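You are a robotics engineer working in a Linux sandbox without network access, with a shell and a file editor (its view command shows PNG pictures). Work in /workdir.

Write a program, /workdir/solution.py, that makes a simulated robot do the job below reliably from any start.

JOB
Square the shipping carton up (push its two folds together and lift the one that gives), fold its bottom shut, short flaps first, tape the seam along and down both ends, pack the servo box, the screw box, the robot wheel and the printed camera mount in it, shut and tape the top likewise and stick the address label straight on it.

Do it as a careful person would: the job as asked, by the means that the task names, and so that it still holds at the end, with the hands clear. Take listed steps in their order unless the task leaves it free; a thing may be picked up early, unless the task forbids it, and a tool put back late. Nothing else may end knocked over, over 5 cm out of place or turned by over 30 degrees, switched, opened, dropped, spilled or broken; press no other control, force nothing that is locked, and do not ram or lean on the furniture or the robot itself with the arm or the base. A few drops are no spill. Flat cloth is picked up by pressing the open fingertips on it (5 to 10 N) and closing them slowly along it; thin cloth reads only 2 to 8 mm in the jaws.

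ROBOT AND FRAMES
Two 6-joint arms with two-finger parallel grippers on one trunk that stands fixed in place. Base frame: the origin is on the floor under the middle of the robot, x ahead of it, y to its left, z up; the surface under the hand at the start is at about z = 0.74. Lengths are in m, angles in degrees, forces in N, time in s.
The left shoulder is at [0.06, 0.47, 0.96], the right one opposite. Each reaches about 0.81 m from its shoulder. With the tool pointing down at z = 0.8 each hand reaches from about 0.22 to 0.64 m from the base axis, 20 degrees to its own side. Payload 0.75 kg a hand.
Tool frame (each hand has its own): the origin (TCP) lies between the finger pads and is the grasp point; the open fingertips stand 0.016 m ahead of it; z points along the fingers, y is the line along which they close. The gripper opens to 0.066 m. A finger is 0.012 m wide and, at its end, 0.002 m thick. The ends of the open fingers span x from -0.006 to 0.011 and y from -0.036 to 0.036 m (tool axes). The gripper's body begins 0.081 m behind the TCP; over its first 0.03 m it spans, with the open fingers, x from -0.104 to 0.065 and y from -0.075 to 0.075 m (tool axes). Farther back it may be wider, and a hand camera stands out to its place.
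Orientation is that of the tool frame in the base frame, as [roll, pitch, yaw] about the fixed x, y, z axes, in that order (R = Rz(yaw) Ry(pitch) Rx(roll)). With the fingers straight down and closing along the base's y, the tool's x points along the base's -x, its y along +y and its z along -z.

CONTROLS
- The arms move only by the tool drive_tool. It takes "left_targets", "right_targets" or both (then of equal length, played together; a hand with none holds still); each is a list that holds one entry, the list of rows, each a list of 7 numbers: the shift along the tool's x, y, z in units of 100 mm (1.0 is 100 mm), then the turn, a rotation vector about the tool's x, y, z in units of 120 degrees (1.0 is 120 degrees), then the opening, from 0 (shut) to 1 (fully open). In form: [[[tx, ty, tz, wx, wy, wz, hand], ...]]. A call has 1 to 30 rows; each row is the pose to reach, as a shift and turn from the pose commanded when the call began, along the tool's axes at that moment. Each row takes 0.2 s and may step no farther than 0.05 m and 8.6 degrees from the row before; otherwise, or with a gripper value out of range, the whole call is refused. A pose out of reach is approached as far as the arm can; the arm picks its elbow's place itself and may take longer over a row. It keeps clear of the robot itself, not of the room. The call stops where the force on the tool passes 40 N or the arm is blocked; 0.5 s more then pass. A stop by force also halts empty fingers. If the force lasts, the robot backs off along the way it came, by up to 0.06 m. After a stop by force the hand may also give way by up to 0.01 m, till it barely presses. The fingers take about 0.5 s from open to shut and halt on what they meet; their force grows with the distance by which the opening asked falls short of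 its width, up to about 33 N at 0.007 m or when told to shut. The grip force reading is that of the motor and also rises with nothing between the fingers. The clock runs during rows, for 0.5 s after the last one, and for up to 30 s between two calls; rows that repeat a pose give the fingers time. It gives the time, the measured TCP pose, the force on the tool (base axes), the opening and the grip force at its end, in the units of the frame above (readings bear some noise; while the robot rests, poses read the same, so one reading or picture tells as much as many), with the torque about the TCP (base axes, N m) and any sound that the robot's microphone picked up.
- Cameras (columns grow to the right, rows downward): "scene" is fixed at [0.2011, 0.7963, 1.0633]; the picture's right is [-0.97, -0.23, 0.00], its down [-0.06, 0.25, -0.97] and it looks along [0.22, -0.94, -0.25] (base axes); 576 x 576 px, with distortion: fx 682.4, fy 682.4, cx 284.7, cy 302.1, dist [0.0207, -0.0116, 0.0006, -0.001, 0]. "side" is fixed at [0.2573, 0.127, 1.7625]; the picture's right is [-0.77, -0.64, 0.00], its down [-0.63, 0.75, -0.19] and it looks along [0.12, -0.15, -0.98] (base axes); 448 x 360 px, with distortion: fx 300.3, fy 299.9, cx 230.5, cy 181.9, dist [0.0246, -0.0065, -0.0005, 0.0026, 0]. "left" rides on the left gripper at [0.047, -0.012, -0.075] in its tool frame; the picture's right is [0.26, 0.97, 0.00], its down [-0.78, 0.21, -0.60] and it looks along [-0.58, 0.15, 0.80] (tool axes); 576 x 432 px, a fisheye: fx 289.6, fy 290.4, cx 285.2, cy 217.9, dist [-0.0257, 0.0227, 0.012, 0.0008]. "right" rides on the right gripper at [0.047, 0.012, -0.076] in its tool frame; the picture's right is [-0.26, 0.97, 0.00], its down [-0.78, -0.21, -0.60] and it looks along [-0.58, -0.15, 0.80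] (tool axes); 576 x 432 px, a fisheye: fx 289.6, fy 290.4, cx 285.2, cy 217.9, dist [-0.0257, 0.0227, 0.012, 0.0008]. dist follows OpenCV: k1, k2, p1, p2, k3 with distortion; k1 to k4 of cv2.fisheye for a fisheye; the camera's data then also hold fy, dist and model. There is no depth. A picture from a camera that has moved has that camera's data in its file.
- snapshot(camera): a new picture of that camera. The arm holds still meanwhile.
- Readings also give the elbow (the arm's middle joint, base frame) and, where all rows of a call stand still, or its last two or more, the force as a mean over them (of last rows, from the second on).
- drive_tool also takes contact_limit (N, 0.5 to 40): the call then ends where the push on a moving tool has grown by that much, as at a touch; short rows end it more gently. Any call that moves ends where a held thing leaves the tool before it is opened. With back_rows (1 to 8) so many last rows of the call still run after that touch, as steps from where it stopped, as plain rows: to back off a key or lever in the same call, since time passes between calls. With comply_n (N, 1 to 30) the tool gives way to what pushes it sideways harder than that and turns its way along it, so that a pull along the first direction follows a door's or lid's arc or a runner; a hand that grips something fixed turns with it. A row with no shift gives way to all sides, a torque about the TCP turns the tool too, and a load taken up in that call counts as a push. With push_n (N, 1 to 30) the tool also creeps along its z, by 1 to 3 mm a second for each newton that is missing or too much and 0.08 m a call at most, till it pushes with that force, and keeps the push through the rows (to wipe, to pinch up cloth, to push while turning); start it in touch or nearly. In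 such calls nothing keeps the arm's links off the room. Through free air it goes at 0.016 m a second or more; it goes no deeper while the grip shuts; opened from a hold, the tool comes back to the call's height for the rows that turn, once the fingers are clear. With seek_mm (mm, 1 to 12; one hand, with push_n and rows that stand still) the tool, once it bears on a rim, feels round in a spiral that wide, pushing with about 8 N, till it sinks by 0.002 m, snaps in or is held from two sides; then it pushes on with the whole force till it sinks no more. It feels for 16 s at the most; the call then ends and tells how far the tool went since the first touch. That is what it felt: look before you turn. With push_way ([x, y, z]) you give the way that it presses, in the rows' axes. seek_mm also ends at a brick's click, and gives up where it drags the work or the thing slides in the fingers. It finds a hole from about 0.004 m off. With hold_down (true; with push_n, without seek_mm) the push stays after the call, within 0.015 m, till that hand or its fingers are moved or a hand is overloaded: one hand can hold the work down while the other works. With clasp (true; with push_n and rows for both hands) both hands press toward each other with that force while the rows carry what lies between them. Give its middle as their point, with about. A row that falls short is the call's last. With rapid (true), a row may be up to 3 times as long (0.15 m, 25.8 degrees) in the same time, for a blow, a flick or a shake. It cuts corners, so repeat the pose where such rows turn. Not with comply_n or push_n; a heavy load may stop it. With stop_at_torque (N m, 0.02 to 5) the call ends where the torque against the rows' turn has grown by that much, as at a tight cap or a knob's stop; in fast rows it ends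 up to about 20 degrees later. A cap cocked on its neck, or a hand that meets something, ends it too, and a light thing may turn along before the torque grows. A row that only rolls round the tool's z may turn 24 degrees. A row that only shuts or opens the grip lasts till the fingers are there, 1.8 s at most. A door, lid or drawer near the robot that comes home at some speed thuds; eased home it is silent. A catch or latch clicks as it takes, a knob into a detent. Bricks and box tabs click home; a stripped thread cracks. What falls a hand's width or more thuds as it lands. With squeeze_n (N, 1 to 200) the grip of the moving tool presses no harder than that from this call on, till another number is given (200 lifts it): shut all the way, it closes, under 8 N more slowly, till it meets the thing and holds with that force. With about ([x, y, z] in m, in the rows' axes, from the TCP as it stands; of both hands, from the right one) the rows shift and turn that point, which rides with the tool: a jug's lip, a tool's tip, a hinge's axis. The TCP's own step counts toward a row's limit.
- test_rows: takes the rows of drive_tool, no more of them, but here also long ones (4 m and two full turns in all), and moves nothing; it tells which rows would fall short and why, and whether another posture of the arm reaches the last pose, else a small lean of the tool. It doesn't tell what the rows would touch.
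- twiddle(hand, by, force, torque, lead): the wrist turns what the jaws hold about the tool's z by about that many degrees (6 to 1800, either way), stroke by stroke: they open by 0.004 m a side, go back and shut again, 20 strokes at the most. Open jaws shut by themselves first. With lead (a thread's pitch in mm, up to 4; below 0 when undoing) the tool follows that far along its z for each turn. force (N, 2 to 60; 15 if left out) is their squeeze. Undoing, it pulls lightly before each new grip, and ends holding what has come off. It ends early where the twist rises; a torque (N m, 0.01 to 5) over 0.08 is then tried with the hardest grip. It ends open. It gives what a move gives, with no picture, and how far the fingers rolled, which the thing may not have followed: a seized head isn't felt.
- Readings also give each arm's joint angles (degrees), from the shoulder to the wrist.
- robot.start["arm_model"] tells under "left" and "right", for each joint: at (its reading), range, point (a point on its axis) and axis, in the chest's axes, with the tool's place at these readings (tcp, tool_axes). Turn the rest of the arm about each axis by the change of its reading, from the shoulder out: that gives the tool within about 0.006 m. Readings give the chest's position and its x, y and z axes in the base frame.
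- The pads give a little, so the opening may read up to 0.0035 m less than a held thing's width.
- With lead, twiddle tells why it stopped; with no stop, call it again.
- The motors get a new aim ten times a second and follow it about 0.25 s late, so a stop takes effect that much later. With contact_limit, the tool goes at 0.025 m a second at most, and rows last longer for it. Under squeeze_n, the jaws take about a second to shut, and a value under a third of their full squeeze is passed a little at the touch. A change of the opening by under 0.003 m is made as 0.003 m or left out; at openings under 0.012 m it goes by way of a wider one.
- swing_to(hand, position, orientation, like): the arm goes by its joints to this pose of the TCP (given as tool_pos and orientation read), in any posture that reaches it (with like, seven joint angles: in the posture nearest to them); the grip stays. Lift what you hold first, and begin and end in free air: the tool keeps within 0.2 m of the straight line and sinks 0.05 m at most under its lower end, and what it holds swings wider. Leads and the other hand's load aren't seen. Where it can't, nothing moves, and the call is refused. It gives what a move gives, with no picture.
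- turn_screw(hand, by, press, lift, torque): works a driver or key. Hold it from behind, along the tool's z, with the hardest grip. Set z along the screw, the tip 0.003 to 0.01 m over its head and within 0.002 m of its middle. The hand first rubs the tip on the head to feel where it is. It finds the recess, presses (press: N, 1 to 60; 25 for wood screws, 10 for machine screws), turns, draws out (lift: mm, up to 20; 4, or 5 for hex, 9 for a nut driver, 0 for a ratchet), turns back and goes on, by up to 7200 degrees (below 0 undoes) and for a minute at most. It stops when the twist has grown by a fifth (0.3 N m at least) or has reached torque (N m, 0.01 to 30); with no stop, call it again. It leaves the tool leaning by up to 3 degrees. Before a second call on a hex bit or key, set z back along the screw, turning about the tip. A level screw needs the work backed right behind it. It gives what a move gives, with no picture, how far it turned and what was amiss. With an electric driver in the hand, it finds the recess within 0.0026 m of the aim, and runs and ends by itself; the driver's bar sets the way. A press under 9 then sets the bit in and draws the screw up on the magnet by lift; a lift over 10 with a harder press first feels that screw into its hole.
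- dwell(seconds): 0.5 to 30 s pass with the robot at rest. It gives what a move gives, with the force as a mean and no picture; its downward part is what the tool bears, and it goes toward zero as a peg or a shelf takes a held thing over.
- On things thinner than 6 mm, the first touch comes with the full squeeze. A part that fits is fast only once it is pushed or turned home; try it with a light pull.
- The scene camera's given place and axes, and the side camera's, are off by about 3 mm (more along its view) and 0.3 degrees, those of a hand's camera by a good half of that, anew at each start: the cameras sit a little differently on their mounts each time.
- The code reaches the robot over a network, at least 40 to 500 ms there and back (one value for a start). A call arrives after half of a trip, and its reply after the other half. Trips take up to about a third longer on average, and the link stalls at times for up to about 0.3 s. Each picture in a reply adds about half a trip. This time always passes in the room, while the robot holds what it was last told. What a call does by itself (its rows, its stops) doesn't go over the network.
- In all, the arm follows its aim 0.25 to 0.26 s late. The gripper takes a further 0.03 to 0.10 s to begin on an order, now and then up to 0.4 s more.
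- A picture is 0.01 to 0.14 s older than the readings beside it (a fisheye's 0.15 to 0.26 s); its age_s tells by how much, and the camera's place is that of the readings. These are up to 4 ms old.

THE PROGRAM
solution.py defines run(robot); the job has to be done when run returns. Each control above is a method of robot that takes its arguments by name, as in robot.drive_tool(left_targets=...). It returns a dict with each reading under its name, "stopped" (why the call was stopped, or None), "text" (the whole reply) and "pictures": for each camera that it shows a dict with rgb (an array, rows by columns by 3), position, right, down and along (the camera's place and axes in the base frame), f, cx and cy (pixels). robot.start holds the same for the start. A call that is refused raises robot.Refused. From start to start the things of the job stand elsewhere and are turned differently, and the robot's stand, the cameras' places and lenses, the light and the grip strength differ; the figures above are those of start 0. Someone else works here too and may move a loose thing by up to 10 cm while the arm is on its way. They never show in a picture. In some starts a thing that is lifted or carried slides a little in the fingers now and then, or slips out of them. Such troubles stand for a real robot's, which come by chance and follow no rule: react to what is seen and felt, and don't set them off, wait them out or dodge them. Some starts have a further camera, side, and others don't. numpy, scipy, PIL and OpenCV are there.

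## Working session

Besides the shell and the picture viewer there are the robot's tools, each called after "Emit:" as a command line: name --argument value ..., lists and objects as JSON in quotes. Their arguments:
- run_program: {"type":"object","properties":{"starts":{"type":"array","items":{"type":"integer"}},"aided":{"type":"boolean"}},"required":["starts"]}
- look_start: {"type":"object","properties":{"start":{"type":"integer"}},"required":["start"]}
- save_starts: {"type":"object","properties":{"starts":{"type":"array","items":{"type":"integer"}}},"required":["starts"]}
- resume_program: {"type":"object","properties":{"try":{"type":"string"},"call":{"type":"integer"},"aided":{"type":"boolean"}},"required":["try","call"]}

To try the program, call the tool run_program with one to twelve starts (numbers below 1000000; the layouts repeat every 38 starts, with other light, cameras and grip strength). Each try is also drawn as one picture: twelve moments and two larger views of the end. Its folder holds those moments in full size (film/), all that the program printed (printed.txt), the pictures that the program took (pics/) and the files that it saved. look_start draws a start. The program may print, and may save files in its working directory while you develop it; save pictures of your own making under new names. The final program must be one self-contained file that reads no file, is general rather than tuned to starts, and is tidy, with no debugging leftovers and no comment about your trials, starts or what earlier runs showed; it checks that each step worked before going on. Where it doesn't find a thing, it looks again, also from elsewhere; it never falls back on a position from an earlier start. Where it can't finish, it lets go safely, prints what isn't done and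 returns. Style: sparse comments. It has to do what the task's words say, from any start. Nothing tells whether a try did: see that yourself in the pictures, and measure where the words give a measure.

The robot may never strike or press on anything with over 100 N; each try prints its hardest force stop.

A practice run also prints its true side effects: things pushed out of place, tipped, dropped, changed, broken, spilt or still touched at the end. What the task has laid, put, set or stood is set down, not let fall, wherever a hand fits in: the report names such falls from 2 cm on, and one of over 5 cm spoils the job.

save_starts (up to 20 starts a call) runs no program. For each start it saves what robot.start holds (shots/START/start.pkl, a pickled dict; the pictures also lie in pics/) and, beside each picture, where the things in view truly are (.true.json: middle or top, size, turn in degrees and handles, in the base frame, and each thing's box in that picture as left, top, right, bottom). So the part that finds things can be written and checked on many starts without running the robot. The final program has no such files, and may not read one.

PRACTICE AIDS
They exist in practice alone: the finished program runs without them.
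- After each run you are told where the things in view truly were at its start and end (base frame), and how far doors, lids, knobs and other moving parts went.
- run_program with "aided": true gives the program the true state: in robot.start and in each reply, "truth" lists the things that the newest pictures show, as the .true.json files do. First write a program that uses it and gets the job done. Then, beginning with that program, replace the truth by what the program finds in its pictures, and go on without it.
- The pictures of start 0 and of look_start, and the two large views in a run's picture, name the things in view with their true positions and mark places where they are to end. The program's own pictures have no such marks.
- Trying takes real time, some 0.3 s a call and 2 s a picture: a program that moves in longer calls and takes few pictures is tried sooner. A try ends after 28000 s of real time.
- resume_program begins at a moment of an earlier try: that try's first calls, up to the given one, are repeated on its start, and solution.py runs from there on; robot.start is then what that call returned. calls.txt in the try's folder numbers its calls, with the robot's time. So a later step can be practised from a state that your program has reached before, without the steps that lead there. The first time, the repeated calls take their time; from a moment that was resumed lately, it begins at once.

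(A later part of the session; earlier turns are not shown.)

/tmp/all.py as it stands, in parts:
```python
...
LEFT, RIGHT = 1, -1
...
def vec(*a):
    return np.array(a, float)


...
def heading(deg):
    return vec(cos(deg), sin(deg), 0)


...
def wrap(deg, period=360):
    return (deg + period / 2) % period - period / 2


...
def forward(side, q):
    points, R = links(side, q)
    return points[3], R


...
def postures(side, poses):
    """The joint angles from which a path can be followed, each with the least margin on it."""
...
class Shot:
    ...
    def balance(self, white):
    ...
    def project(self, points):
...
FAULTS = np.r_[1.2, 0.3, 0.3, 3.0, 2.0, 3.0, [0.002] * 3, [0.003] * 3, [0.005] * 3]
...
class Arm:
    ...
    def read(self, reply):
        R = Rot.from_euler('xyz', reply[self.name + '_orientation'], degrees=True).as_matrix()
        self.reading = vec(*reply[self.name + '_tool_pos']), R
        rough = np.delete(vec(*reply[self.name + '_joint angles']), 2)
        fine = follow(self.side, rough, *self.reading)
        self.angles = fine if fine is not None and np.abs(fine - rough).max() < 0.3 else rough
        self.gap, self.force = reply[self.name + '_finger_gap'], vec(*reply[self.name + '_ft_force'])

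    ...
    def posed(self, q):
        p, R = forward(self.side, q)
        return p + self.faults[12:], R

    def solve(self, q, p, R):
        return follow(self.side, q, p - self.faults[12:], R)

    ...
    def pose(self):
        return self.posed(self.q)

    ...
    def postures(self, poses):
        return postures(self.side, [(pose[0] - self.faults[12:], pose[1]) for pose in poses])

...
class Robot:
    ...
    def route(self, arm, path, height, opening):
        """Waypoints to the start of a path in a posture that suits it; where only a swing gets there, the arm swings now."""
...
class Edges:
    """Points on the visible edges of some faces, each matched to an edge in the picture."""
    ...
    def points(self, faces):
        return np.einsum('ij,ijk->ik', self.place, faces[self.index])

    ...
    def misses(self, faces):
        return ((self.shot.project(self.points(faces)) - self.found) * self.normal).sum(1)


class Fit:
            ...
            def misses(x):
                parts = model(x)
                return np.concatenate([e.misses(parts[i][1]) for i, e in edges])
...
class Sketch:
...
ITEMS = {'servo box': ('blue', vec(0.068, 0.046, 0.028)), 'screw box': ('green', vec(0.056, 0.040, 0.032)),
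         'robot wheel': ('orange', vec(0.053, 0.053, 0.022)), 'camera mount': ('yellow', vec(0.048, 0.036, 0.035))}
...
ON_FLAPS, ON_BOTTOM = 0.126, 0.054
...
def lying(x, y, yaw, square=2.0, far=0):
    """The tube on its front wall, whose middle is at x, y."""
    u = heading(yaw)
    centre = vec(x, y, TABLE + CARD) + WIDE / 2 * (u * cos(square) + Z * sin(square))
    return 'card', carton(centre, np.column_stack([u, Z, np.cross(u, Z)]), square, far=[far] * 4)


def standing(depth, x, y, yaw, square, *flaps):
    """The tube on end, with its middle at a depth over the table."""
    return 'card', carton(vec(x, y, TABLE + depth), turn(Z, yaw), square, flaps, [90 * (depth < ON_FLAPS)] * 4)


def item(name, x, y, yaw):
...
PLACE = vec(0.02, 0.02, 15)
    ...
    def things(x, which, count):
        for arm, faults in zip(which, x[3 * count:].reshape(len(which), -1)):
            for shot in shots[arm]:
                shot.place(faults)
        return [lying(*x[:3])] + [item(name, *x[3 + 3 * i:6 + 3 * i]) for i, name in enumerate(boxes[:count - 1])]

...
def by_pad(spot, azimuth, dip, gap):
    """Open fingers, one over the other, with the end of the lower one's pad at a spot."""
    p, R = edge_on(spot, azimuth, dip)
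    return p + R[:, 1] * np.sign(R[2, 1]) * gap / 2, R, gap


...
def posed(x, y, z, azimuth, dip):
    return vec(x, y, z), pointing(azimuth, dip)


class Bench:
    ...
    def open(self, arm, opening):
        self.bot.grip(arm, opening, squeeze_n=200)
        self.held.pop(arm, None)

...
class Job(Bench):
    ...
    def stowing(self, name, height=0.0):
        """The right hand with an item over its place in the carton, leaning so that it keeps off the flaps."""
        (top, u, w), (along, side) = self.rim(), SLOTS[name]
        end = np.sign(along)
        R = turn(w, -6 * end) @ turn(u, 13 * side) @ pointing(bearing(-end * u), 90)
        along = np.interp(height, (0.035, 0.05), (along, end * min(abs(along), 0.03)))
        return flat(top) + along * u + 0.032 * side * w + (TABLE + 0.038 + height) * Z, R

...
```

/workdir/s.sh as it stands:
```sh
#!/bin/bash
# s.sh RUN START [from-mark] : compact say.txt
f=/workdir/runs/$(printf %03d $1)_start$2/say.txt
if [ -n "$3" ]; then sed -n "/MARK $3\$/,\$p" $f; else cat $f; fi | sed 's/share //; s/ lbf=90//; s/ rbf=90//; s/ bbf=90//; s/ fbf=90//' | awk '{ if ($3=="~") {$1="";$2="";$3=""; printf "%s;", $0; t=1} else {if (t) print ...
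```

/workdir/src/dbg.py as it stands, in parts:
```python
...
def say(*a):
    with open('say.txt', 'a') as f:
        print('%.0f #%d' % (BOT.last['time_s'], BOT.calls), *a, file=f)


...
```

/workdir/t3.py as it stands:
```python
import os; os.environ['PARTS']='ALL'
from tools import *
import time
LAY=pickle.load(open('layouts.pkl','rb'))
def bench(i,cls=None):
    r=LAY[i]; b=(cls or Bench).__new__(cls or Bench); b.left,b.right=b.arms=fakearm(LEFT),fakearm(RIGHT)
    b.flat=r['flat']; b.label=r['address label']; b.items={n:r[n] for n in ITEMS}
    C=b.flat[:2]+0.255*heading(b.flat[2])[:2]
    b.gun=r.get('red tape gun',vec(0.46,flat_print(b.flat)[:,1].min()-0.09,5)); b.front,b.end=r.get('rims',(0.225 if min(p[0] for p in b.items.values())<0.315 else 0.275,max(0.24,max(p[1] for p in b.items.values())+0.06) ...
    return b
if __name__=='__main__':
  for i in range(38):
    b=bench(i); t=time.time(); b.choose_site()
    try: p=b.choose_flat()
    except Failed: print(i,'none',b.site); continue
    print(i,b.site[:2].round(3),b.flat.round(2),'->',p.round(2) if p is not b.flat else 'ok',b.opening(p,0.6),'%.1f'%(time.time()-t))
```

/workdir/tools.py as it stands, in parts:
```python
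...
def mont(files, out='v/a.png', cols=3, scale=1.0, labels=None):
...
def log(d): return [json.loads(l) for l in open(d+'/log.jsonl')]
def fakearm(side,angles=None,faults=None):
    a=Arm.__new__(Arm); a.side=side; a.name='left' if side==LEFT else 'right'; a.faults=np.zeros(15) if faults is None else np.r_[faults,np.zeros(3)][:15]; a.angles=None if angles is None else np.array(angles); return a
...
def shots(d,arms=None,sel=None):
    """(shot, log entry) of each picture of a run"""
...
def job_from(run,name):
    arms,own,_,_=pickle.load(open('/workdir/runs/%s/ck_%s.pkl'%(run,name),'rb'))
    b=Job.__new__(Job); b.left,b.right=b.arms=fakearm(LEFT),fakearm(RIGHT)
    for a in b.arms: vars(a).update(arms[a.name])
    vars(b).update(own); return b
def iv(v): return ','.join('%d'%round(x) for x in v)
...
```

```bash
cd /workdir; W=190 ./s.sh 70 3 square | head -24; python3 - <<'E'
from tools import *
import json
d='runs/070_start6'
for j in log(d):
    if j['n'] in (538,541,542,543):
        T={t['name']:t for t in j['truth'] or []}
        print(j['n'],[(n[:9],iv(np.array(t['centre'])*1000),iv(np.array(t['foot_top_z'])*1000)) for n,t in T.items() if 'wheel' in n or 'box' in n or n=='shipping carton'],[(n[16:],round(t['now'])) for n,t in T.items() if 'top flap' in n])
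E
```

```text
190 #115 MARK square
212 #128 fit 352,-120,-81,78,3,-1,-2,2 0.63 (284,-117,866 -81) lw=78
212 #128 stand (284,-117,866 -81) lw=78
212 #128 MARK stood
226 #138 STOP stopped in row 2 (left hand): the force on the tool passed its limit at 52 N (the readings
229 #140 STOP stopped in row 2 (left hand): the force on the tool passed its limit at 47 N (the readings
236 #143 STOP stopped in row 3 (left hand): the held thing left the tool; the commanded pose is now the 
237 #144 fold_short (282,-113,922 -81) lbf=-27 lw=86 rbf=37
241 #147 fit 341,-78,-85,88,4,43,-2,82 0.60 (273,-83,866 -84) lbf=-16 lw=87 rbf=41
248 #151 fit 342,-78,-82,86,3,41,-2,-13 0.70 (273,-83,866 -84) lbf=-16 lw=87 rbf=41
271 #164 fold_short (279,-141,866 -83) lbf=-29 lw=86 rbf=52
275 #167 fit 349,-135,-82,85,1,48,-3,-20 0.69 (279,-141,866 -83) lbf=-29 lw=86 rbf=52
281 #171 fit 349,-136,-82,85,2,53,-3,-22 0.73 (279,-141,866 -83) lbf=-29 lw=86 rbf=52
303 #184 fold_short (285,-151,866 -82) lbf=-39 lw=90 rbf=64
307 #187 fit 354,-140,-81,90,2,53,-3,-25 0.71 (285,-151,866 -82) ftf=2 lbf=-39 lw=90 rbf=64
314 #191 fit 353,-140,-81,90,2,52,-3,-23 0.66 (285,-151,866 -82) ftf=2 lbf=-39 lw=90 rbf=64
335 #204 fold_short (286,-164,866 -79) lbf=-43 lw=89 rbf=66
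340 #207 fit 352,-152,-80,89,4,51,-7,-25 0.72 (286,-164,866 -79) ftf=2 lbf=-43 lw=89 rbf=66
347 #211 fit 353,-153,-80,90,3,52,-4,-25 0.79 (286,-164,866 -79) ftf=2 lbf=-43 lw=89 rbf=66
368 #224 fold_short (290,-179,866 -79) lbf=-47 lw=89 rbf=66
372 #227 fit 357,-166,-80,90,4,67,-5,65 0.78 (290,-179,866 -79) ftf=2 lbf=-47 lw=89 rbf=66
390 #235 crease (289,-180,866 -78) lbf=-46 lw=88 rbf=95
394 #238 fit 356,-167,-79,89,4,95,-4,-24 0.74 (289,-180,866 -78) lbf=-46 lw=88 rbf=95
394 #238 FAILED Failed('the short flaps do not stay down')
538 [('shipping ', '361,-136,792', '742,843'), ('servo box', '472,-110,761', '747,775'), ('screw box', '403,-106,763', '747,779'), ('robot whe', '386,-162,956', '937,975')] [('front top flap', -41), ('left top flap', 0), ('right top flap', 0), ('back top flap', -25)]
541 [('shipping ', '360,-136,792', '742,843'), ('servo box', '471,-111,761', '747,775'), ('screw box', '402,-106,763', '747,779'), ('robot whe', '389,-162,846', '827,866')] [('front top flap', -41), ('left top flap', 0), ('right top flap', 0), ('back top flap', -25)]
542 [('shipping ', '360,-136,792', '742,843'), ('servo box', '472,-111,761', '747,775'), ('screw box', '403,-106,763', '747,779'), ('robot whe', '390,-161,846', '827,865')] [('front top flap', -41), ('left top flap', 0), ('right top flap', 0), ('back top flap', -25)]
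543 [('shipping ', '343,-132,792', '742,843'), ('servo box', '456,-117,761', '747,775'), ('screw box', '389,-107,763', '747,779'), ('robot whe', '389,-161,960', '941,980')] [('front top flap', -41), ('left top flap', 0), ('back top flap', -25), ('right top flap', 0)]
```

```bash
cd /workdir; cat > t19.py <<'E'
from t3 import *
j=job_from('070_start6','upright'); L={l['n']:l for l in log('runs/070_start6')}
for n in (537,610,458,498,652):
    r=L[n]['right']; a=fakearm(RIGHT,r['angles'],r['faults']); a.aim=np.array(r['aim']); a.goal=a.posed(a.aim); j.right=a
    j.box=vec(0.419,-0.13,-86,88,-36,1,-24,1); bot=Robot.__new__(Robot)
    bot.move=lambda *a,**k:print('move'); bot.swing=lambda arm,q:print('swing',iv(q)) or True
    name={458:'servo box',498:'screw box',652:'camera mount'}.get(n,'robot wheel')
    way=bot.route(a,[j.stowing(name,0.18),j.stowing(name)],j.height,None)
    print(n,iv(a.aim),[iv(p[0]*1000)+' d%.0f'%math.degrees(math.asin(-p[1][2,2])) for p in way[::3]])
E
python3 t19.py
```

```text
537 64,59,43,0,78,4 ['317,49,974 d82', '344,-30,974 d89', '371,-109,974 d81', '389,-162,958 d76']
610 63,59,44,0,77,93 ['323,44,974 d82', '332,15,974 d85', '342,-15,974 d88', '351,-44,974 d88', '361,-74,974 d85', '370,-103,974 d82', '380,-133,974 d79', '389,-162,974 d76']
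458 63,64,34,0,83,3 ['325,58,974 d82', '344,33,974 d81', '364,9,974 d80', '383,-16,974 d79', '403,-41,974 d78', '423,-65,974 d77', '442,-90,974 d76']
498 62,56,49,0,75,-87 ['323,36,974 d82', '329,22,974 d83', '335,8,974 d84', '341,-6,974 d85', '347,-20,974 d84', '353,-34,974 d84', '359,-47,974 d83', '365,-61,974 d81', '371,-75,974 d80', '377,-89,974 d78', '383,-103,974 d76']
652 63,58,44,0,77,91 ['325,43,974 d82', '344,13,974 d82', '363,-17,974 d82', '382,-47,974 d81', '402,-77,974 d80', '421,-108,974 d78', '440,-138,974 d77', '453,-158,958 d76']
```

```bash
cd /workdir; cat >> tools.py <<'E'
def timeline(d,lo,hi,names=('shipping carton',),side='right'):
    for j in log(d):
        if lo<=j['n']<=hi:
            T={t['name']:t for t in j['truth'] or []}; a=fakearm(LEFT if side=='left' else RIGHT,j[side]['angles'],j[side]['faults'])
            print(j['n'],'pic' if j['pic'] else iv(a.pose[0]*1000)+' q '+iv(a.angles)+' sh '+iv(np.array(j[side]['short'])*1000)+' F '+iv(j[side]['force']),*[iv(np.r_[np.array(T[n]['centre'])*1000,T[n]['yaw']]) for n in names if n in T],
                  ' '.join('%s=%.0f'%(''.join(w[0] for w in n.split()[2:]),t['now']) for n,t in sorted(T.items()) if 'now' in t and 'flap' in n and 1.5<abs(t['now']) and abs(t['now']-90)>3),'STOP'*bool(j['stopped']))
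E
python3 -c "
from tools import *
timeline('runs/070_start6',529,538); timeline('runs/070_start6',573,583)"
```

```text
529 323,-219,1082 q 42,-12,101,3,72,0 sh 2,3,-4 F 2,2,0 361,-136,792,87 btf=-25 ftf=-41 
530 323,-219,1082 q 42,-12,101,3,72,0 sh 2,3,-4 F 2,2,0 361,-136,792,87 btf=-25 ftf=-41 
531 325,57,873 q 62,58,30,2,91,3 sh 0,-2,-12 F -7,-12,0 361,-136,792,87 btf=-25 ftf=-41 
532 pic 361,-136,792,87 btf=-25 ftf=-41 
533 319,52,811 q 62,58,43,2,79,4 sh -2,-3,-10 F 8,14,-2 361,-136,792,87 btf=-25 ftf=-41 
534 317,48,802 q 62,59,43,2,80,3 sh 0,1,-1 F 1,2,3 361,-136,792,87 btf=-25 ftf=-41 
535 318,50,762 q 62,63,43,2,75,3 sh -1,-1,-1 F 1,2,2 361,-136,792,87 btf=-25 ftf=-41 
536 318,49,758 q 62,63,44,2,75,4 sh -1,0,3 F 7,13,4 361,-136,792,87 btf=-25 ftf=-41 
537 319,51,805 q 62,59,41,2,80,3 sh -2,-2,-4 F 8,12,-5 361,-136,792,87 btf=-25 ftf=-41 
538 387,-164,963 q 40,29,68,6,97,-52 sh 2,1,-5 F 1,1,3 361,-136,792,87 btf=-25 ftf=-41 
573 297,-364,1054 q 23,-22,114,3,84,-1 sh 3,4,-4 F 2,1,0 359,-141,792,80 btf=-25 ftf=-41 
574 327,43,872 q 61,54,40,2,86,-87 sh -2,-3,-11 F -8,-14,-2 359,-141,792,80 btf=-25 ftf=-41 
575 pic 359,-141,792,80 btf=-25 ftf=-41 
576 327,42,811 q 61,56,46,2,77,-88 sh -2,-4,-10 F 1,2,3 359,-141,792,80 btf=-25 ftf=-41 
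577 326,34,797 q 61,57,47,2,78,-88 sh -1,4,4 F -6,-11,1 359,-141,792,80 btf=-25 ftf=-41 
578 326,39,801 q 61,57,46,3,77,-87 sh -1,-1,0 F 9,16,-4 359,-141,792,80 btf=-25 ftf=-41 
579 326,41,763 q 61,61,47,3,73,-88 sh -1,-3,-2 F 1,0,3 359,-141,792,80 btf=-25 ftf=-41 
580 324,38,758 q 61,61,48,3,72,-88 sh 1,0,3 F 2,4,2 359,-141,792,80 ftf=-41 
581 324,38,757 q 61,61,48,3,73,-88 sh 1,0,4 F -3,-6,2 359,-141,792,80 ftf=-41 
582 324,39,802 q 61,57,46,3,78,-87 sh 1,-1,-1 F 1,1,-5 359,-141,792,80 btf=-25 ftf=-41 
583 382,-170,964 q 39,26,72,9,95,-41 sh 1,-1,-6 F 1,1,2 359,-141,792,80 btf=-25 ftf=-41 
```

```bash
cd /workdir; python3 -c "
from tools import *
timeline('runs/070_start6',515,528,side='left'); timeline('runs/070_start6',566,571,side='left')"
```

```text
515 300,359,1054 q 26,-22,114,-2,80,2 sh 0,1,-4 F 7,-3,2 342,-134,792,94 btf=-25 ftf=-34 
516 501,192,871 q 33,38,69,-2,70,-131 sh -1,2,-10 F 2,-1,3 342,-134,792,94 btf=-25 ftf=-34 
517 pic 342,-134,792,94 btf=-25 ftf=-34 
518 507,196,811 q 32,43,72,-2,62,-132 sh -5,0,-10 F 2,-2,3 342,-134,792,94 btf=-25 ftf=-34 
519 501,195,801 q 33,44,73,-2,61,-131 sh 1,1,0 F 2,-2,4 342,-134,792,94 btf=-25 ftf=-34 
520 499,195,758 q 33,48,74,-2,57,-131 sh 3,1,3 F -1,1,2 342,-134,792,94 btf=-25 ftf=-34 
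521 505,196,763 q 33,48,73,-2,57,-132 sh -3,0,-2 F -10,6,3 342,-134,792,94 btf=-25 ftf=-34 
522 507,196,763 q 33,49,72,-2,57,-132 sh -5,0,-2 F -7,6,3 342,-134,792,94 btf=-25 ftf=-34 
523 507,196,804 q 33,44,72,-2,62,-132 sh -5,0,-3 F 1,-1,-5 342,-134,792,94 btf=-25 ftf=-34 
524 324,48,789 q 59,41,82,-2,55,-62 sh 1,7,-8 F -2,-1,6 355,-137,792,92 ftf=-58 
525 327,55,781 q 58,42,82,-2,55,-61 sh -2,0,0 F 0,-3,6 362,-137,792,89 ftf=-66 
526 325,56,781 q 58,41,82,-1,55,-60 sh 0,-1,0 F 5,-11,-2 361,-136,792,88 ftf=-65 
527 323,56,763 q 58,43,83,-1,52,-62 sh 2,-1,-2 F -1,0,10 361,-136,792,88 ftf=-80 
528 322,57,760 q 58,44,83,-1,52,-62 sh 3,-2,1 F -1,-1,7 361,-136,792,88 ftf=-82 
566 323,38,784 q 60,43,78,-2,57,-150 sh 2,2,-3 F 1,-2,2 359,-141,792,80 ftf=-41 
567 328,42,781 q 59,44,78,-2,57,-150 sh -3,-2,0 F 1,-1,3 359,-141,792,80 ftf=-41 
568 324,41,779 q 59,44,78,-1,57,-150 sh 1,-1,2 F 1,-3,2 359,-141,792,80 ftf=-41 
569 322,42,759 q 59,46,78,-2,55,-150 sh 3,-2,2 F -3,6,2 359,-141,792,80 ftf=-41 
570 323,41,758 q 59,46,78,-1,55,-150 sh 2,-1,3 F 0,2,2 359,-141,792,80 ftf=-41 
571 325,38,841 q 59,38,76,-2,65,-150 sh 0,2,0 F 0,0,-5 359,-141,792,80 btf=-25 ftf=-41 
```

```bash
cd /workdir; cat src/see.py
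```

```text
# ----------------------------------------------------------- model fitting

def block(centre, axes, size):
    """The six faces of a cuboid, each as a corner and two sides."""
    e = (axes * np.asarray(size)).T
    low = centre - e.sum(0) / 2
    return np.array([[low + k * e[i], e[i - 1], e[i - 2]] for i in range(3) for k in (0, 1)])


def hits(eye, rays, faces):
    """Distance along each ray to each face, infinite where it misses."""
    n = np.cross(faces[:, 1], faces[:, 2])
    nn = (n * n).sum(1)[:, None]
    first, second = np.cross(faces[:, 2], n) / nn, np.cross(n, faces[:, 1]) / nn
    rel = eye - faces[:, 0]
    t = -(rel * n).sum(1) / (rays @ n.T + 1e-15)
    s, r = (rel * first).sum(1) + t * (rays @ first.T), (rel * second).sum(1) + t * (rays @ second.T)
    return np.where((t > 0) & (s >= 0) & (s <= 1) & (r >= 0) & (r <= 1), t, np.inf)


class Edges:
    """Points on the visible edges of some faces, each matched to an edge in the picture."""

    def __init__(self, shot, colour, faces, reach):
        self.shot = shot
        spacing = 0.01 if colour == 'card' else 0.005
        index, place, way = [], [], []
        for i in range(len(faces)):
            for k in (0, 1):
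                n = max(1, round(norm(faces[i, 1 + k]) / spacing))
                for side in (0, 1):
                    for t in (np.arange(n) + 0.5) / n:
                        index.append(i)
                        place.append((1, t, side) if k == 0 else (1, side, t))
                        way.append(1 + k)
        self.index, self.place = np.array(index), np.array(place)
        points = self.points(faces)
        px = shot.project(points)
        along = shot.project(points + faces[self.index, way] * 1e-3) - px
        normal = np.column_stack([along[:, 1], -along[:, 0]]) / (np.linalg.norm(along, axis=1)[:, None] + 1e-12)
        depth = np.linalg.norm(points - shot.eye, axis=1)
        seen = hits(shot.eye, (points - shot.eye) / depth[:, None], faces).min(1) > depth - 0.004
        seen &= shot.inside(px) & ((points - shot.eye) @ shot.axes[:, 2] > 0.2 * depth)
        fore, aft, *close = (hits(shot.eye, shot.rays(px + k * normal), faces) for k in (3.5, -3.5, 0.7, -0.7))
        free = [np.isinf(t.min(1)) for t in (fore, aft, *close)]
        outline = (free[0] != free[1]) & np.where(free[0], free[2], free[3])
        n = np.cross(faces[:, 1], faces[:, 2])
        n /= np.linalg.norm(n, axis=1)[:, None]
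        crease = ~free[0] & ~free[1] & (np.abs((n[fore.argmin(1)] * n[aft.argmin(1)]).sum(1)) < 0.85)
        keep = seen & (outline | crease)
        normal[free[1]] *= -1
        self.index, self.place, self.found, self.normal, self.outline = (
            v[keep] for v in (self.index, self.place, px, normal, outline))
        self.sure = self.shown = np.zeros(0)
        if keep.any():
            self.search(colour, reach)

    def points(self, faces):
        return np.einsum('ij,ijk->ik', self.place, faces[self.index])

    def search(self, colour, reach):
        shot, k = self.shot, np.arange(-reach - 4, reach + 4.1)
        line = self.found[:, None] + k[None, :, None] * self.normal[:, None]
        log, own = shot.at(shot.log, line), shot.at(shot.colour(colour), line)
        blind = 1 - shot.inside(line) * (1 if colour in ('slate', 'pale') else 1 - shot.at(shot.colour('dark'), line))
        step = np.linalg.norm(log[:, 2:] - log[:, :-2], axis=2)
        before, step, after = step[:, 2:-4], step[:, 3:-3], step[:, 4:-2]
        inner, outer = np.maximum(own[:, :-8], own[:, 1:-7]), np.minimum(own[:, 8:], own[:, 7:-1])
        hidden = np.maximum(blind[:, 8:], blind[:, :-8])
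        fits = np.where(self.outline[:, None], inner * (1 - 0.8 * outer), 0.5 * inner * outer) * (1 - hidden)
        score = fits * np.tanh(step / 0.25) * (step >= before) * (step > after)
        best = (score * np.exp(-0.7 * (k[4:-4] / reach) ** 2)).argmax(1)
        pick = (np.arange(len(best)), best)
        shift = k[4:-4][best] + 0.5 * (before[pick] - after[pick]) / np.minimum(before[pick] - 2 * step[pick] + after[pick], -1e-6)
        self.found = self.found + shift[:, None] * self.normal
        self.sure, self.shown = score[pick], self.outline & (hidden[:, reach] < 0.5)

    def misses(self, faces):
        return ((self.shot.project(self.points(faces)) - self.found) * self.normal).sum(1)


class Fit:
    """Moves the numbers x of a model, which gives (colour, faces) pairs, till its edges meet those in the pictures."""

    def __init__(self, shots, model, x, sigma, reaches=(14, 9, 6, 4, 3), prior=None):
        x, sigma = np.array(x, float), np.array(sigma, float)
        prior = x if prior is None else prior
        for reach in reaches:
            edges = [(i, Edges(shot, *part, reach)) for i, part in enumerate(model(x)) for shot in shots]
            sure = np.concatenate([e.sure for _, e in edges])

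            def misses(x):
                parts = model(x)
                return np.concatenate([e.misses(parts[i][1]) for i, e in edges])
            r = misses(x)
            J = np.column_stack([misses(x + d) - r for d in np.diag(sigma) * 1e-3]) * 1e3
            step = np.zeros(len(x))
            for scale in (1, 0.6, 0.4, 0.3):
                weight = sure / (1 + ((r + J @ step) / (scale * reach)) ** 2) ** 2 / (0.5 * reach) ** 2
                H = J.T @ (J * weight[:, None]) + np.eye(len(x))
                step = -np.linalg.solve(H, J.T @ (weight * r) + (x - prior) / sigma)
            x = x + sigma * step
        met = (np.abs(misses(x)) < 2) & (sure > 0.15)
        shown = np.concatenate([e.shown for _, e in edges]) > 0
        self.x, self.spread = x, sigma * np.sqrt(np.diag(np.linalg.inv(H)))
        self.count, self.share = int(met.sum()), (met & shown).sum() / (shown.sum() + 5)


class Sketch:
    """A coarse copy of a picture that tells how well some card faces explain its colours and edges."""

    def __init__(self, shot, near):
        px = shot.project(near)
        low, high = np.clip([px.min(0), px.max(0)], 0, shot.rgb.shape[1::-1])
        px = np.stack(np.meshgrid(*(np.arange(a, b + 9, 3) for a, b in zip(low, high))), -1)
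        self.eye, self.rays, seen = shot.eye, shot.rays(px).reshape(-1, 3), shot.inside(px)
        self.card, log = (2 * shot.at(shot.colour('card'), px) - 1) * seen, shot.at(shot.log, px)
        self.steps = []
        for axis, kernel in enumerate((np.ones((3, 1)), np.ones((1, 3)))):
            step = np.tanh(np.linalg.norm(np.diff(log, axis=axis), axis=2) / 0.2)
            self.steps.append(((step + cv2.dilate(step, kernel)) / 2 - 0.4) * np.delete(seen, 0, axis))

    def scores(self, faces, index, options):
        """One score for each option of the face at an index."""
        depths = hits(self.eye, self.rays, np.delete(faces, index, 0))
        depth = depths.min(1)
        rest = np.where(np.isinf(depth), -1, depths.argmin(1))
        scores = []
        for face in options:
            ids = np.where(hits(self.eye, self.rays, face[None])[:, 0] < depth, len(faces), rest).reshape(self.card.shape)
            scores.append(0.3 * self.card[ids >= 0].sum() + sum(step[np.diff(ids, axis=axis) != 0].sum() for axis, step in enumerate(self.steps)))
        return np.array(scores)


def swung(shots, model, x):
    """The standing carton with each flap turned to where the pictures show it best."""
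    faces = model(*x[:4], *[-45] * 4)[1]
    near = np.concatenate([faces[:, 0] + a * faces[:, 1] + b * faces[:, 2] for a in (0, 0.5, 1) for b in (0, 1.3)])
    x, sketches = np.array(x, float), [Sketch(shot, near) for shot in shots]
    for i in (4, 6, 5, 7) * 2:
        angles = np.arange(-60, 93, 3) if i % 2 == 0 else np.arange(-12, 103, 3)
        options = [model(*x[:i], angle, *x[i + 1:])[1][i] for angle in angles]
        x[i] = angles[(sum(sketch.scores(model(*x)[1], i, options) for sketch in sketches) - np.abs(angles - x[i]) / 20).argmax()]
    return x


def overlay(shots, model, x, steps):
    """Moves the first numbers of a model, in ever smaller steps, to where it covers most of its colour and least else."""
    def cover(x):
        corners = np.einsum('kj,ijl->ikl', rim, model(x)[1])
        total = 0
        for shot, worth in zip(shots, worths):
            mask = np.zeros(worth.shape, np.uint8)
            for face in (4 * shot.project(corners)).astype(np.int32):
                cv2.fillPoly(mask, [face], 1, shift=4)
            total += worth[mask > 0].sum()
        return total

    rim = np.array([(1, *k) for k in ((0, 0), (0.5, 0), (1, 0), (1, 0.5), (1, 1), (0.5, 1), (0, 1), (0, 0.5))])
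    worths = [((2 * shot.colour(model(x)[0]) - 1) * (1 - (0 if shot.fingers is None else shot.fingers)))[::4, ::4] for shot in shots]
    best, moves = (cover(x), np.array(x, float)), np.eye(len(x))[:len(steps)] * np.array(steps)[:, None]
    for scale in (1, 1, 1, 1, 0.5, 0.5, 0.5, 0.25, 0.25):
        for move in moves * scale:
            best = max([best] + [(cover(best[1] + k * move), best[1] + k * move) for k in (-1, 1)], key=lambda b: b[0])
    return best[1]


def spot(shots, colour, z, patches, area, yaws, pitch=0.003):
    """The best match, seen from above, of rectangles (weight, x, y, length, width): x, y, yaw and its score."""
    n = math.ceil(max(math.hypot(abs(x) + a / 2, abs(y) + b / 2) for _, x, y, a, b in patches) / pitch)
    points = grid(*((low - n * pitch, high + n * pitch) for low, high in area), pitch, z)
    votes = count = 0
    for shot in shots:
        px = shot.project(points)
        seen = shot.inside(px) * ramp(np.linalg.norm(points - shot.eye, axis=-1), 0.8, 0.35)
        votes, count = votes + seen * (2 * shot.at(shot.colour(colour), px) - 1), count + seen
    plan = (votes / (count + 0.3)).astype(np.float32)
    cells, best = (np.indices((2 * n + 1,) * 2) - n) * pitch, (0, 0, 0, -1)
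    for yaw in yaws:
        u, w = cells[0] * cos(yaw) + cells[1] * sin(yaw), cells[1] * cos(yaw) - cells[0] * sin(yaw)
        mask = np.zeros(u.shape, np.float32)
        for weight, x, y, a, b in patches:
            mask[(np.abs(u - x) < a / 2) & (np.abs(w - y) < b / 2)] = weight
        mask = np.where(mask > 0, mask / mask[mask > 0].sum(), -mask / mask[mask < 0].sum()) / 2
        _, score, _, (j, i) = cv2.minMaxLoc(cv2.matchTemplate(plan, mask, cv2.TM_CCORR))
        best = max(best, (*points[i + n, j + n, :2], yaw, score), key=lambda b: b[3])
    return vec(*best[:3]), best[3]


def ringed(length, width, ring):
    return (-1, 0, 0, length + 2 * ring, width + 2 * ring), (1, 0, 0, length, width)
```

```bash
cd /workdir; cat src/scene.py; sed -n 25,34p tools.py; sed -n '/^def wire/,/^def timeline/p' tools.py
```

```text
# ------------------------------------------------------------------ finding

PLACE = vec(0.02, 0.02, 15)
BENCH = (0.2, 0.7), (-0.35, 0.42)


def around(place, reach=0.13):
    return tuple((v - reach, v + reach) for v in place[:2])


def spot_flat(shots):
    (x, y, yaw), score = spot(shots, 'card', TABLE, ringed(0.36, 0.25, 0.04), ((0.25, 0.65), (-0.55, 0.2)), range(-175, 5, 5), 0.006)
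    return np.r_[(x, y) - WIDE / 2 * heading(yaw)[:2], yaw]


def spot_item(shots, name, area=BENCH):
    colour, size = ITEMS[name]
    if colour == 'orange':
        return spot(shots, colour, TABLE + size[2], ringed(0.034, 0.034, 0.014), area, (0, 45), 0.002)
    return spot(shots, colour, TABLE + 0.6 * size[2], ringed(*size[:2], 0.018), area, range(0, 180, 15))


def calibrate(arms, shots):
    """Finds each arm's joint and camera offsets as those with which all its pictures agree about the flat carton and two boxes."""
    def things(x, which, count):
        for arm, faults in zip(which, x[3 * count:].reshape(len(which), -1)):
            for shot in shots[arm]:
                shot.place(faults)
        return [lying(*x[:3])] + [item(name, *x[3 + 3 * i:6 + 3 * i]) for i, name in enumerate(boxes[:count - 1])]

    left, right = arms
    boxes, rough = list(ITEMS)[:2], (36, 28, 22, 16, 12, 8, 5)
    first = Fit(shots[right], lambda x: things(x, [right], 1), np.r_[spot_flat(shots[right]), 0 * FAULTS], np.r_[PLACE * 2, FAULTS], rough)
    places = np.concatenate([first.x[:3]] + [spot_item(shots[left], name)[0] for name in boxes])
    second = Fit(shots[left], lambda x: things(x, [left], 3), np.r_[places, 0 * FAULTS], np.r_[PLACE / 2, PLACE * 2, PLACE * 2, FAULTS], rough)
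    both = Fit(shots[left] + shots[right], lambda x: things(x, arms, 3), np.r_[second.x, first.x[3:]],
               np.r_[np.tile(PLACE * 2, 3), FAULTS, FAULTS], (16, 10, 6, 4, 3), np.r_[second.x[:9], 0 * FAULTS, 0 * FAULTS])
    things(both.x, arms, 3)
    return both.x[9:].reshape(2, -1) if both.share > 0.65 else None


def find_flat(shots):
    fit = Fit(shots, lambda x: [lying(*x)], spot_flat(shots), PLACE)
    return fit.x if fit.share > 0.6 else None


def best_fit(shots, model, guesses, sigma, good=0.8):
    """The best of the fits from some first guesses, then from where these lead by colour; ends early at a good one."""
    best = None
    for k, guess in enumerate(list(guesses) * 2):
        if k >= len(guesses):
            guess = overlay(shots, lambda x: model(*x), guess, 1.5 * sigma[:4])
        fit = Fit(shots, lambda x: [model(*x)], guess, sigma, (30, 20, 14, 9, 6, 4, 3)[2 * (k >= len(guesses)):])
        best = fit if best is None or fit.share > best.share else best
        if best.share > good:
            break
    return best


def find_item(shots, name, area=BENCH):
    place, score = spot_item(shots, name, area)
    if name == 'robot wheel' or score < 0.25:
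        return place if score >= 0.25 else None
    fits = [Fit(shots, lambda x: [item(name, *x)], place + (0, 0, k), PLACE, (10, 6, 4, 3)) for k in (0, 45, 90, 135)]
    best = max(fits, key=lambda fit: fit.share)
    return best.x if best.share > 0.3 else None


def find_label(shots, area=((0.35, 0.75), (-0.3, 0.4))):
    """The label's middle and the way from its loose end to the feeder."""
    patches = (-1, 0, 0, 0.17, 0.17), (1, 0, 0, 0.115, 0.115), (-1, -0.026, 0, *LABEL), (0, -0.08, 0, 0.04, 0.2)
    (x, y, yaw), score = spot(shots, 'slate', LABEL_Z, patches, area, range(-70, 71, 7), 0.004)
    fit = Fit(shots, lambda x: [label(*x)], (x - 0.026 * cos(yaw), y - 0.026 * sin(yaw), yaw), PLACE, (10, 6, 4, 3))
    return fit.x if score > 0.25 and fit.share > 0.25 else None


def find_gun(shots, area=((0.3, 0.68), (-0.78, -0.2))):
    patches = (-1, -0.035, 0, 0.28, 0.11), (1, -0.09, -0.018, 0.12, 0.022), (1, 0.036, 0.01, 0.05, 0.05)
    place, score = spot(shots, 'red', GUN_Z + 0.02, patches, area, range(-60, 61, 5), 0.004)
    fit = Fit(shots, lambda x: [handle(*x)], place, PLACE, (10, 6, 4, 3))
    return fit.x if score > 0.35 and fit.share > 0.3 else None


def find_rims(shots):
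    """Where the table ends towards the robot and on the left."""
    def rim(points, axis):
        top = np.mean([np.where(s.inside(px := s.project(points)), 2 * s.at(s.colour('pale'), px) - 1, 0) for s in shots], 0)
        run = np.cumsum(np.percentile(top, 70, axis=1 - axis))
        return run.argmin() if axis == 0 else run.argmax()
    front = 0.15 + 0.005 * rim(grid((0.15, 0.4), (-0.55, 0.2), 0.005), 0)
    return front, 0.1 + 0.005 * rim(grid((front + 0.02, 0.55), (0.1, 0.6), 0.005), 1)


def least_tape(shots, top, way, across):
    """By how much the worst stretch of half a seam and its tail is more orange than the card beside it, in its best view."""
    stretches = [(top + k * way, way, Z) for k in (0.01, 0.03, 0.05, 0.07, 0.09)] + [(top + 0.1085 * way - k * Z, Z, way) for k in (0.02, 0.04)]
    contrasts = []
    for middle, along, normal in stretches:
        points = middle + vec(-0.046, -0.038, -0.014, -0.008, 0.008, 0.014, 0.038, 0.046)[:, None, None] * across + np.linspace(-0.006, 0.006, 5)[:, None] * along
        views = [shot.at(shot.a - shot.b, px).mean(1) for shot in shots
                 if shot.inside(px := shot.project(points)).all() and unit(shot.eye - middle) @ normal > 0.2]
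        contrasts.append(max((np.median(view[2:6]) - np.median(view[[0, 1, 6, 7]]) for view in views), default=0))
    return min(contrasts)
def shots(d,arms=None,sel=None):
    """(shot, log entry) of each picture of a run"""
    L=[j for j in log(d) if j['pic']]; F=picfiles(d); F=F[len(F)-len(L):]; out=[]; white={}
    for k,(f,j) in enumerate(zip(F,L)):
        if sel is not None and k not in sel and k-len(L) not in sel: continue
        n=j['pic'][0]; a=None
        if n in ('left','right'):
            a=arms[n] if arms else fakearm(LEFT if n=='left' else RIGHT,faults=j[n]['faults']); a.angles=np.array(j[n]['angles'])
        s=Shot(loadpic(f),j.get('white',{}).get(n) and np.array(j['white'][n]),a); s.file=f; out.append((s,j))
    return out
def wire(s,faces,col=(0,255,0),im=None):
    im=s.rgb[...,::-1].copy() if im is None else im
    for c,a,b in faces:
        P=[c+a*t for t in np.linspace(0,1,6)]+[c+a+b*t for t in np.linspace(0,1,6)]+[c+b+a*t for t in np.linspace(1,0,6)]+[c+b*t for t in np.linspace(1,0,6)]
        cv2.polylines(im,[(s.project(np.array(P))*16).astype(np.int32)],True,col,1,cv2.LINE_AA,4)
    return im
def timeline(d,lo,hi,names=('shipping carton',),side='right'):
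```

```bash
cd /workdir; python3 - <<'E'
from t3 import *
d='runs/070_start3'; L=[j for j in log(d) if j['pic']]; k=[i for i,j in enumerate(L) if 120<j['n']<=128][-2:]; print(k)
S=shots(d,sel=k); x=vec(0.352,-0.120,-81,78,3,-1,-2,2); f=standing(ON_FLAPS,*x)[1]; ims=[]
for s,j in S:
    im=s.rgb[...,::-1].copy(); e=Edges(s,'card',f,3); m=np.abs(e.misses(f))<2
    for p,su,sh,mm_ in zip(s.project(e.points(f)),e.sure,e.shown,m):
        if sh: cv2.circle(im,tuple(int(v) for v in p),2,(0,255,0) if su>0.15 and mm_ else (0,0,255),-1)
    ims+=[im]
mont(ims,'v/a.png',2,1.0)
E
```

```text
[30, 31]
```

View /workdir/v/a.png

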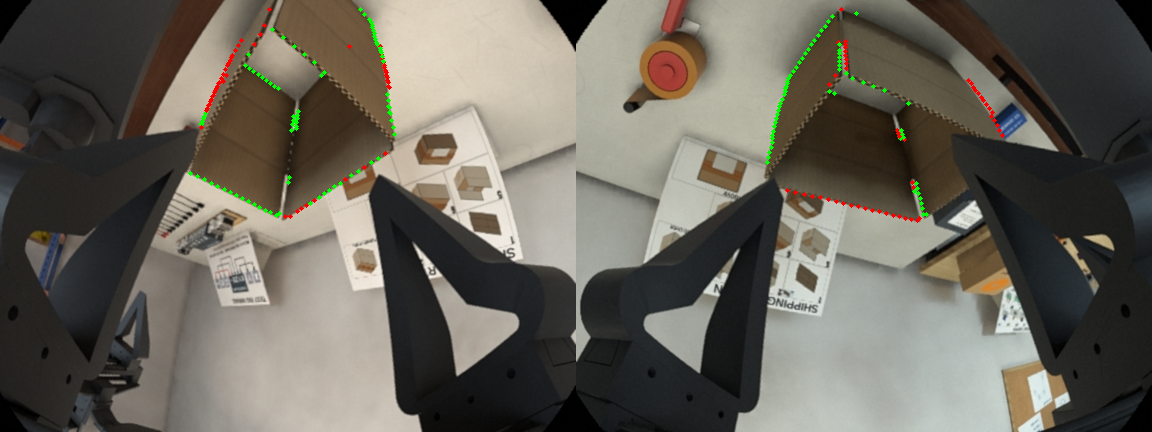

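```bash
cd /workdir; sed -n 1,106p src/cam.py | sed -n '/^class Shot/,/def rays/p'; sed -n 22,23p tools.py; sed -n 35,39p tools.py; for s in 0 1 2 3 4 6 7 37; do echo -n "$s: "; grep -m1 " fit " runs/070_start$s/say.txt | cut -d' ' -f4-9 | tr '\n' ' ';  grep -B2 "MARK stood" runs/070_start$s/say.txt | head -1 | cut -d' ' -f4-9; echo; done | grep .
```

```text
class Shot:
    """A picture with its camera, its colours measured against the pale table top."""

    def __init__(self, pic, white=None, arm=None):
        self.rgb, self.arm, self.fingers = np.asarray(pic['rgb']), arm, None
        self.eye = vec(*pic['position'])
        self.axes = Rot.from_matrix(np.column_stack([pic['right'], pic['down'], pic['along']])).as_matrix()
        self.f, self.c = vec(pic['f'], pic.get('fy', pic['f'])), vec(pic['cx'], pic['cy'])
        self.fisheye = pic.get('model') == 'fisheye'
        self.k = np.r_[np.ravel(pic.get('dist', ())), np.zeros(5)][:5]
        if arm:
            self.angles = arm.angles
            p, R = forward(arm.side, arm.angles)
            self.mount = R.T @ (self.eye - p), R.T @ self.axes
            self.place(arm.faults)
        self.log = np.log(cv2.GaussianBlur(self.rgb.astype(np.float32), (0, 0), 0.7) + 4)
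        self.balance(white)
        self.maps = {}

    def place(self, faults):
        p, R = forward(self.arm.side, self.angles + faults[:6])
        self.eye, self.axes = p + R @ (self.mount[0] + faults[6:9]) + faults[12:], R @ spun(faults[9:12]) @ self.mount[1]
        return self

    def balance(self, white):
        px = self.project(grid((0.28, 0.66), (-0.7, 0.35), 0.008))
        log = self.at(self.log, px)[self.inside(px)]
        if len(log) < 500:
            log = self.log[::4, ::4].reshape(-1, 3)
        tint = log[:, [0, 2]] - log[:, [1]]
        pale = (log[:, 2] >= np.percentile(log[:, 2], 75)) & (log.max(1) < 5.53)
        if white is not None:
            pale &= np.linalg.norm(tint - white, axis=1) < 0.1
        self.white = np.median(tint[pale], 0) if pale.sum() > 30 else vec(0.03, -0.07) if white is None else white
        self.a, self.b = (self.log[..., i] - self.log[..., 1] - w for i, w in zip((0, 2), self.white))
        level = np.median(log[pale, 1]) if pale.sum() > 30 else np.percentile(self.log[..., 1], 85)
        self.light = self.log[..., 1] + np.maximum(np.maximum(self.a, self.b), 0) - level

    def colour(self, name):
        if name not in self.maps:
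            self.maps[name] = COLOURS[name](self.a, self.b, self.light).astype(np.float32)
        return self.maps[name]

    def project(self, points):
        q, k = (points - self.eye) @ self.axes, self.k
        if self.fisheye:
            r = np.hypot(q[..., 0], q[..., 1]) + 1e-12
            t = np.minimum(np.arctan2(r, q[..., 2]), 1.45)
            return q[..., :2] * (t * np.polyval([*k[3::-1], 1], t * t) / r)[..., None] * self.f + self.c
        x, y = (np.clip(q[..., i] / np.maximum(q[..., 2], 1e-3), -1.5, 1.5) for i in (0, 1))
        r2 = x * x + y * y
        g = 1 + r2 * (k[0] + r2 * (k[1] + r2 * k[4]))
        return np.stack([x * g + 2 * k[2] * x * y + k[3] * (r2 + 2 * x * x),
                         y * g + k[2] * (r2 + 2 * y * y) + 2 * k[3] * x * y], -1) * self.f + self.c

    def rays(self, px):
def fakearm(side,angles=None,faults=None):
    a=Arm.__new__(Arm); a.side=side; a.name='left' if side==LEFT else 'right'; a.faults=np.zeros(15) if faults is None else np.r_[faults,np.zeros(3)][:15]; a.angles=None if angles is None else np.array(angles); return a
def things(js):
    T={}
    for j in js:
        for t in j['truth'] or []: T[t['name'].replace('shipping carton ','')]=t
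    return T
0: 427,-117,-117 share 0.97 (427,-120,742 -117) lw=2 
1: 392,-45,-78 share 0.88 (392,-43,742 -77) lw=2 378,-122,-83,79,1,0,0,2 share 0.83 (302,-113,866 -82) lw=78
2: 462,-222,-112 share 0.97 (465,-222,742 -112) lw=2 375,-133,-82,83,1,1,2,1 share 0.85 (299,-136,866 -82) lw=84
3: 451,-98,-110 share 0.93 (457,-98,742 -109) lw=2 352,-120,-81,78,3,-1,-2,2 share 0.63 (284,-117,866 -81) lw=78
4: 426,10,-91 share 0.96 (430,4,742 -92) lw=2 353,-109,-82,69,2,-1,-1,2 share 0.82 (277,-100,866 -83) lw=70
6: 453,-88,-97 share 0.94 (455,-89,742 -97) lw=2 377,-121,-82,79,1,0,0,0 share 0.94 (302,-116,866 -82) ftf=2
7: 398,-150,-69 share 0.83 (399,-147,742 -68) lw=2 
37: 364,-119,-5 share 0.92 (357,-115,742 -5) lw=2 
```

```bash
cd /workdir; cat > t20.py <<'E'
from t3 import *
import re
def load(d):
    L=[j for j in log(d) if j['pic']]; say=open(d+'/say.txt').read().split('\n')
    n=lambda l:int(l.split()[1][1:])
    ns=n([l for l in say if 'MARK survey' in l][0]); i=[k for k,l in enumerate(say) if 'MARK stood' in l][0]; lb=[l for l in say[:i] if ' fit ' in l][-1]
    ks=[k for k,j in enumerate(L) if j['n']<=ns]; kb=[k for k,j in enumerate(L) if j['n']<=n(lb)][-2:]
    arms={'left':fakearm(LEFT),'right':fakearm(RIGHT)}
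    for k in arms: arms[k].faults=np.array(L[kb[0]][k]['faults'])
    S=shots(d,arms,sel=ks+kb)
    for a in arms.values():
        own=[s for s,j in S if s.arm is a]; w=np.array(L[kb[0]]['white'][a.name]); f=cv2.dilate((np.max([s.light for s in own[:-1]],0)<-0.6).astype(np.float32),np.ones((5,5)))
        for s in own: s.balance(w); s.fingers=f
    box=np.array([float(v) for v in lb.split()[3].split(',')])*np.r_[0.001,0.001,np.ones(6)]
    return arms,S[:-2],S[-2:],box
class Multi(Fit):
    def __init__(self, groups, x, sigma, reaches, prior, place):
        x, sigma = np.array(x, float), np.array(sigma, float)
        for reach in reaches:
            place(x)
            edges = [(g,i, Edges(shot, *part, reach)) for g,(sh,model) in enumerate(groups) for i, part in enumerate(model(x)) for shot in sh]
            sure = np.concatenate([e.sure for *_, e in edges])
            def misses(x):
                place(x); parts = [m(x) for _,m in groups]
                return np.concatenate([e.misses(parts[g][i][1]) for g,i, e in edges])
            r = misses(x); J = np.column_stack([misses(x + d) - r for d in np.diag(sigma) * 1e-3]) * 1e3; step = np.zeros(len(x))
            for scale in (1, 0.6, 0.4, 0.3):
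                weight = sure / (1 + ((r + J @ step) / (scale * reach)) ** 2) ** 2 / (0.5 * reach) ** 2
                H = J.T @ (J * weight[:, None]) + np.eye(len(x)); step = -np.linalg.solve(H, J.T @ (weight * r) + (x - prior) / sigma)
            x = x + sigma * step
        met = (np.abs(misses(x)) < 2) & (sure > 0.15); shown = np.concatenate([e.shown for *_, e in edges]) > 0; G=np.concatenate([[g]*len(e.sure) for g,_,e in edges])
        self.x=x; self.shares=[round((met&shown&(G==g)).sum()/((shown&(G==g)).sum()+5),2) for g in range(len(groups))]; self.J=J; self.H=H
if __name__=='__main__':
  for d in sys.argv[1:]:
    d='runs/'+d; arms,S,B,box=load(d); T=things([j for _,j in S]); TB=things([j for _,j in B]); names=list(ITEMS)[:2]
    c=T['shipping carton']; own=pickle.load(open(d+'/ck_survey.pkl','rb'))[1]
    x0=np.r_[own['flat'],own['items'][names[0]],own['items'][names[1]],box,arms['left'].faults,arms['right'].faults]
    def place(x):
        for s,_ in S+B: s.place(x[17:32] if s.arm.side==LEFT else x[32:])
    groups=[([s for s,_ in S],lambda x:[lying(*x[:3])]+[item(n,*x[3+3*i:6+3*i]) for i,n in enumerate(names)]),([s for s,_ in B],lambda x:[standing(ON_FLAPS,*x[9:17])])]
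    sig=np.r_[np.tile(PLACE*2,3),PLACE,5,[20]*4,FAULTS,FAULTS]
    def rel(x):
        out=[]
        for a,f in ((arms['left'],x[17:32]),(arms['right'],x[32:])):
            p,R=by_pad(vec(box[0],box[1]+0.11*a.side,0.96),-90*a.side,60,0.03)[:2]; q=postures(a.side,[(p,R)])[0][0]
            out.append(forward(a.side,q+f[:6]-a.faults[:6])[0]+f[12:]-a.faults[12:]-p-np.r_[x[9:11]-box[:2],0])
        return ' '.join(iv(o*1000) for o in out)
    m=Multi(groups,x0,sig,(9,6,4,3),np.r_[x0[:17],np.zeros(30)],place); print(d[5:],'free',m.shares,rel(m.x),'shift',iv(m.x[29:32]*1000),iv(m.x[44:]*1000))
    cb=TB['shipping carton']; sq=TB['left wall']['now']; yb=box[2]+wrap(cb['yaw']-box[2],180); ctr=np.array(cb['centre'])+0.00175*heading(yb+90)+0.075*heading(yb+sq)
    x1=m.x.copy(); x1[:3]=*c['centre'][:2],x0[2]+wrap(c['yaw']-x0[2],180); x1[9:13]=*ctr[:2],yb,sq
    for i,n in enumerate(names): x1[3+3*i:6+3*i]=*T[n]['centre'][:2],x0[5+3*i]+wrap(T[n]['yaw']-x0[5+3*i],180)
    sig[:13]*=0.01
    t=Multi(groups,x1,sig,(14,9,6,4,3),np.r_[x1[:17],np.zeros(30)],place); print('   true',t.shares,rel(t.x),'shift',iv(t.x[29:32]*1000),iv(t.x[44:]*1000),'dq',np.round(t.x[17:23],1),np.round(t.x[32:38],1))
E
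python3 t20.py 070_start3 070_start1 070_start4 070_start2 070_start6
```

```text
070_start3 free [np.float64(0.99), np.float64(0.63)] -1,0,0 -1,0,0 shift -1,1,5 1,-1,-1
   true [np.float64(0.99), np.float64(0.63)] -2,1,0 -2,0,0 shift 4,-1,4 8,-2,-1 dq [ 0.2  0.1  0.1 -0.2  0.7  0.4] [-0.3 -0.2  0.1  1.3  1.7  3. ]
070_start1 free [np.float64(0.96), np.float64(0.87)] 0,0,0 0,0,-1 shift 1,1,4 -1,-1,-3
   true [np.float64(0.96), np.float64(0.88)] 0,-2,0 0,-2,-1 shift -1,1,4 1,0,-3 dq [-0.6  0.   0.   2.  -0.1 -0.2] [ 1.  -0.1  0.1 -3.1  0.  -1.9]
070_start4 free [np.float64(0.99), np.float64(0.92)] 0,1,0 1,1,1 shift 1,1,4 -1,-1,-1
   true [np.float64(0.98), np.float64(0.86)] 3,4,0 1,2,0 shift 9,1,3 -4,-3,-2 dq [ 0.1  0.3  0.3 -0.1  1.6 -4.2] [-0.  -0.   0.   1.9 -2.6 -0.1]
070_start2 free [np.float64(0.99), np.float64(0.95)] 1,0,0 1,0,1 shift 1,0,2 -1,0,-1
   true [np.float64(0.99), np.float64(0.94)] 2,2,0 3,0,1 shift 7,2,3 2,0,-1 dq [-0.2  0.1  0.1  1.3  1.  -2.1] [ 0.7  0.1 -0.2 -1.2  0.1 -0.3]
070_start6 free [np.float64(0.98), np.float64(0.96)] 0,0,0 0,0,0 shift 2,2,4 -2,-2,1
   true [np.float64(0.99), np.float64(0.94)] 0,-2,0 -1,-3,0 shift 4,1,3 -2,-3,0 dq [-0.6  0.1  0.1  1.7  1.3 -1.2] [ 1.   0.   0.1 -2.5 -1.4 -0.2]
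```

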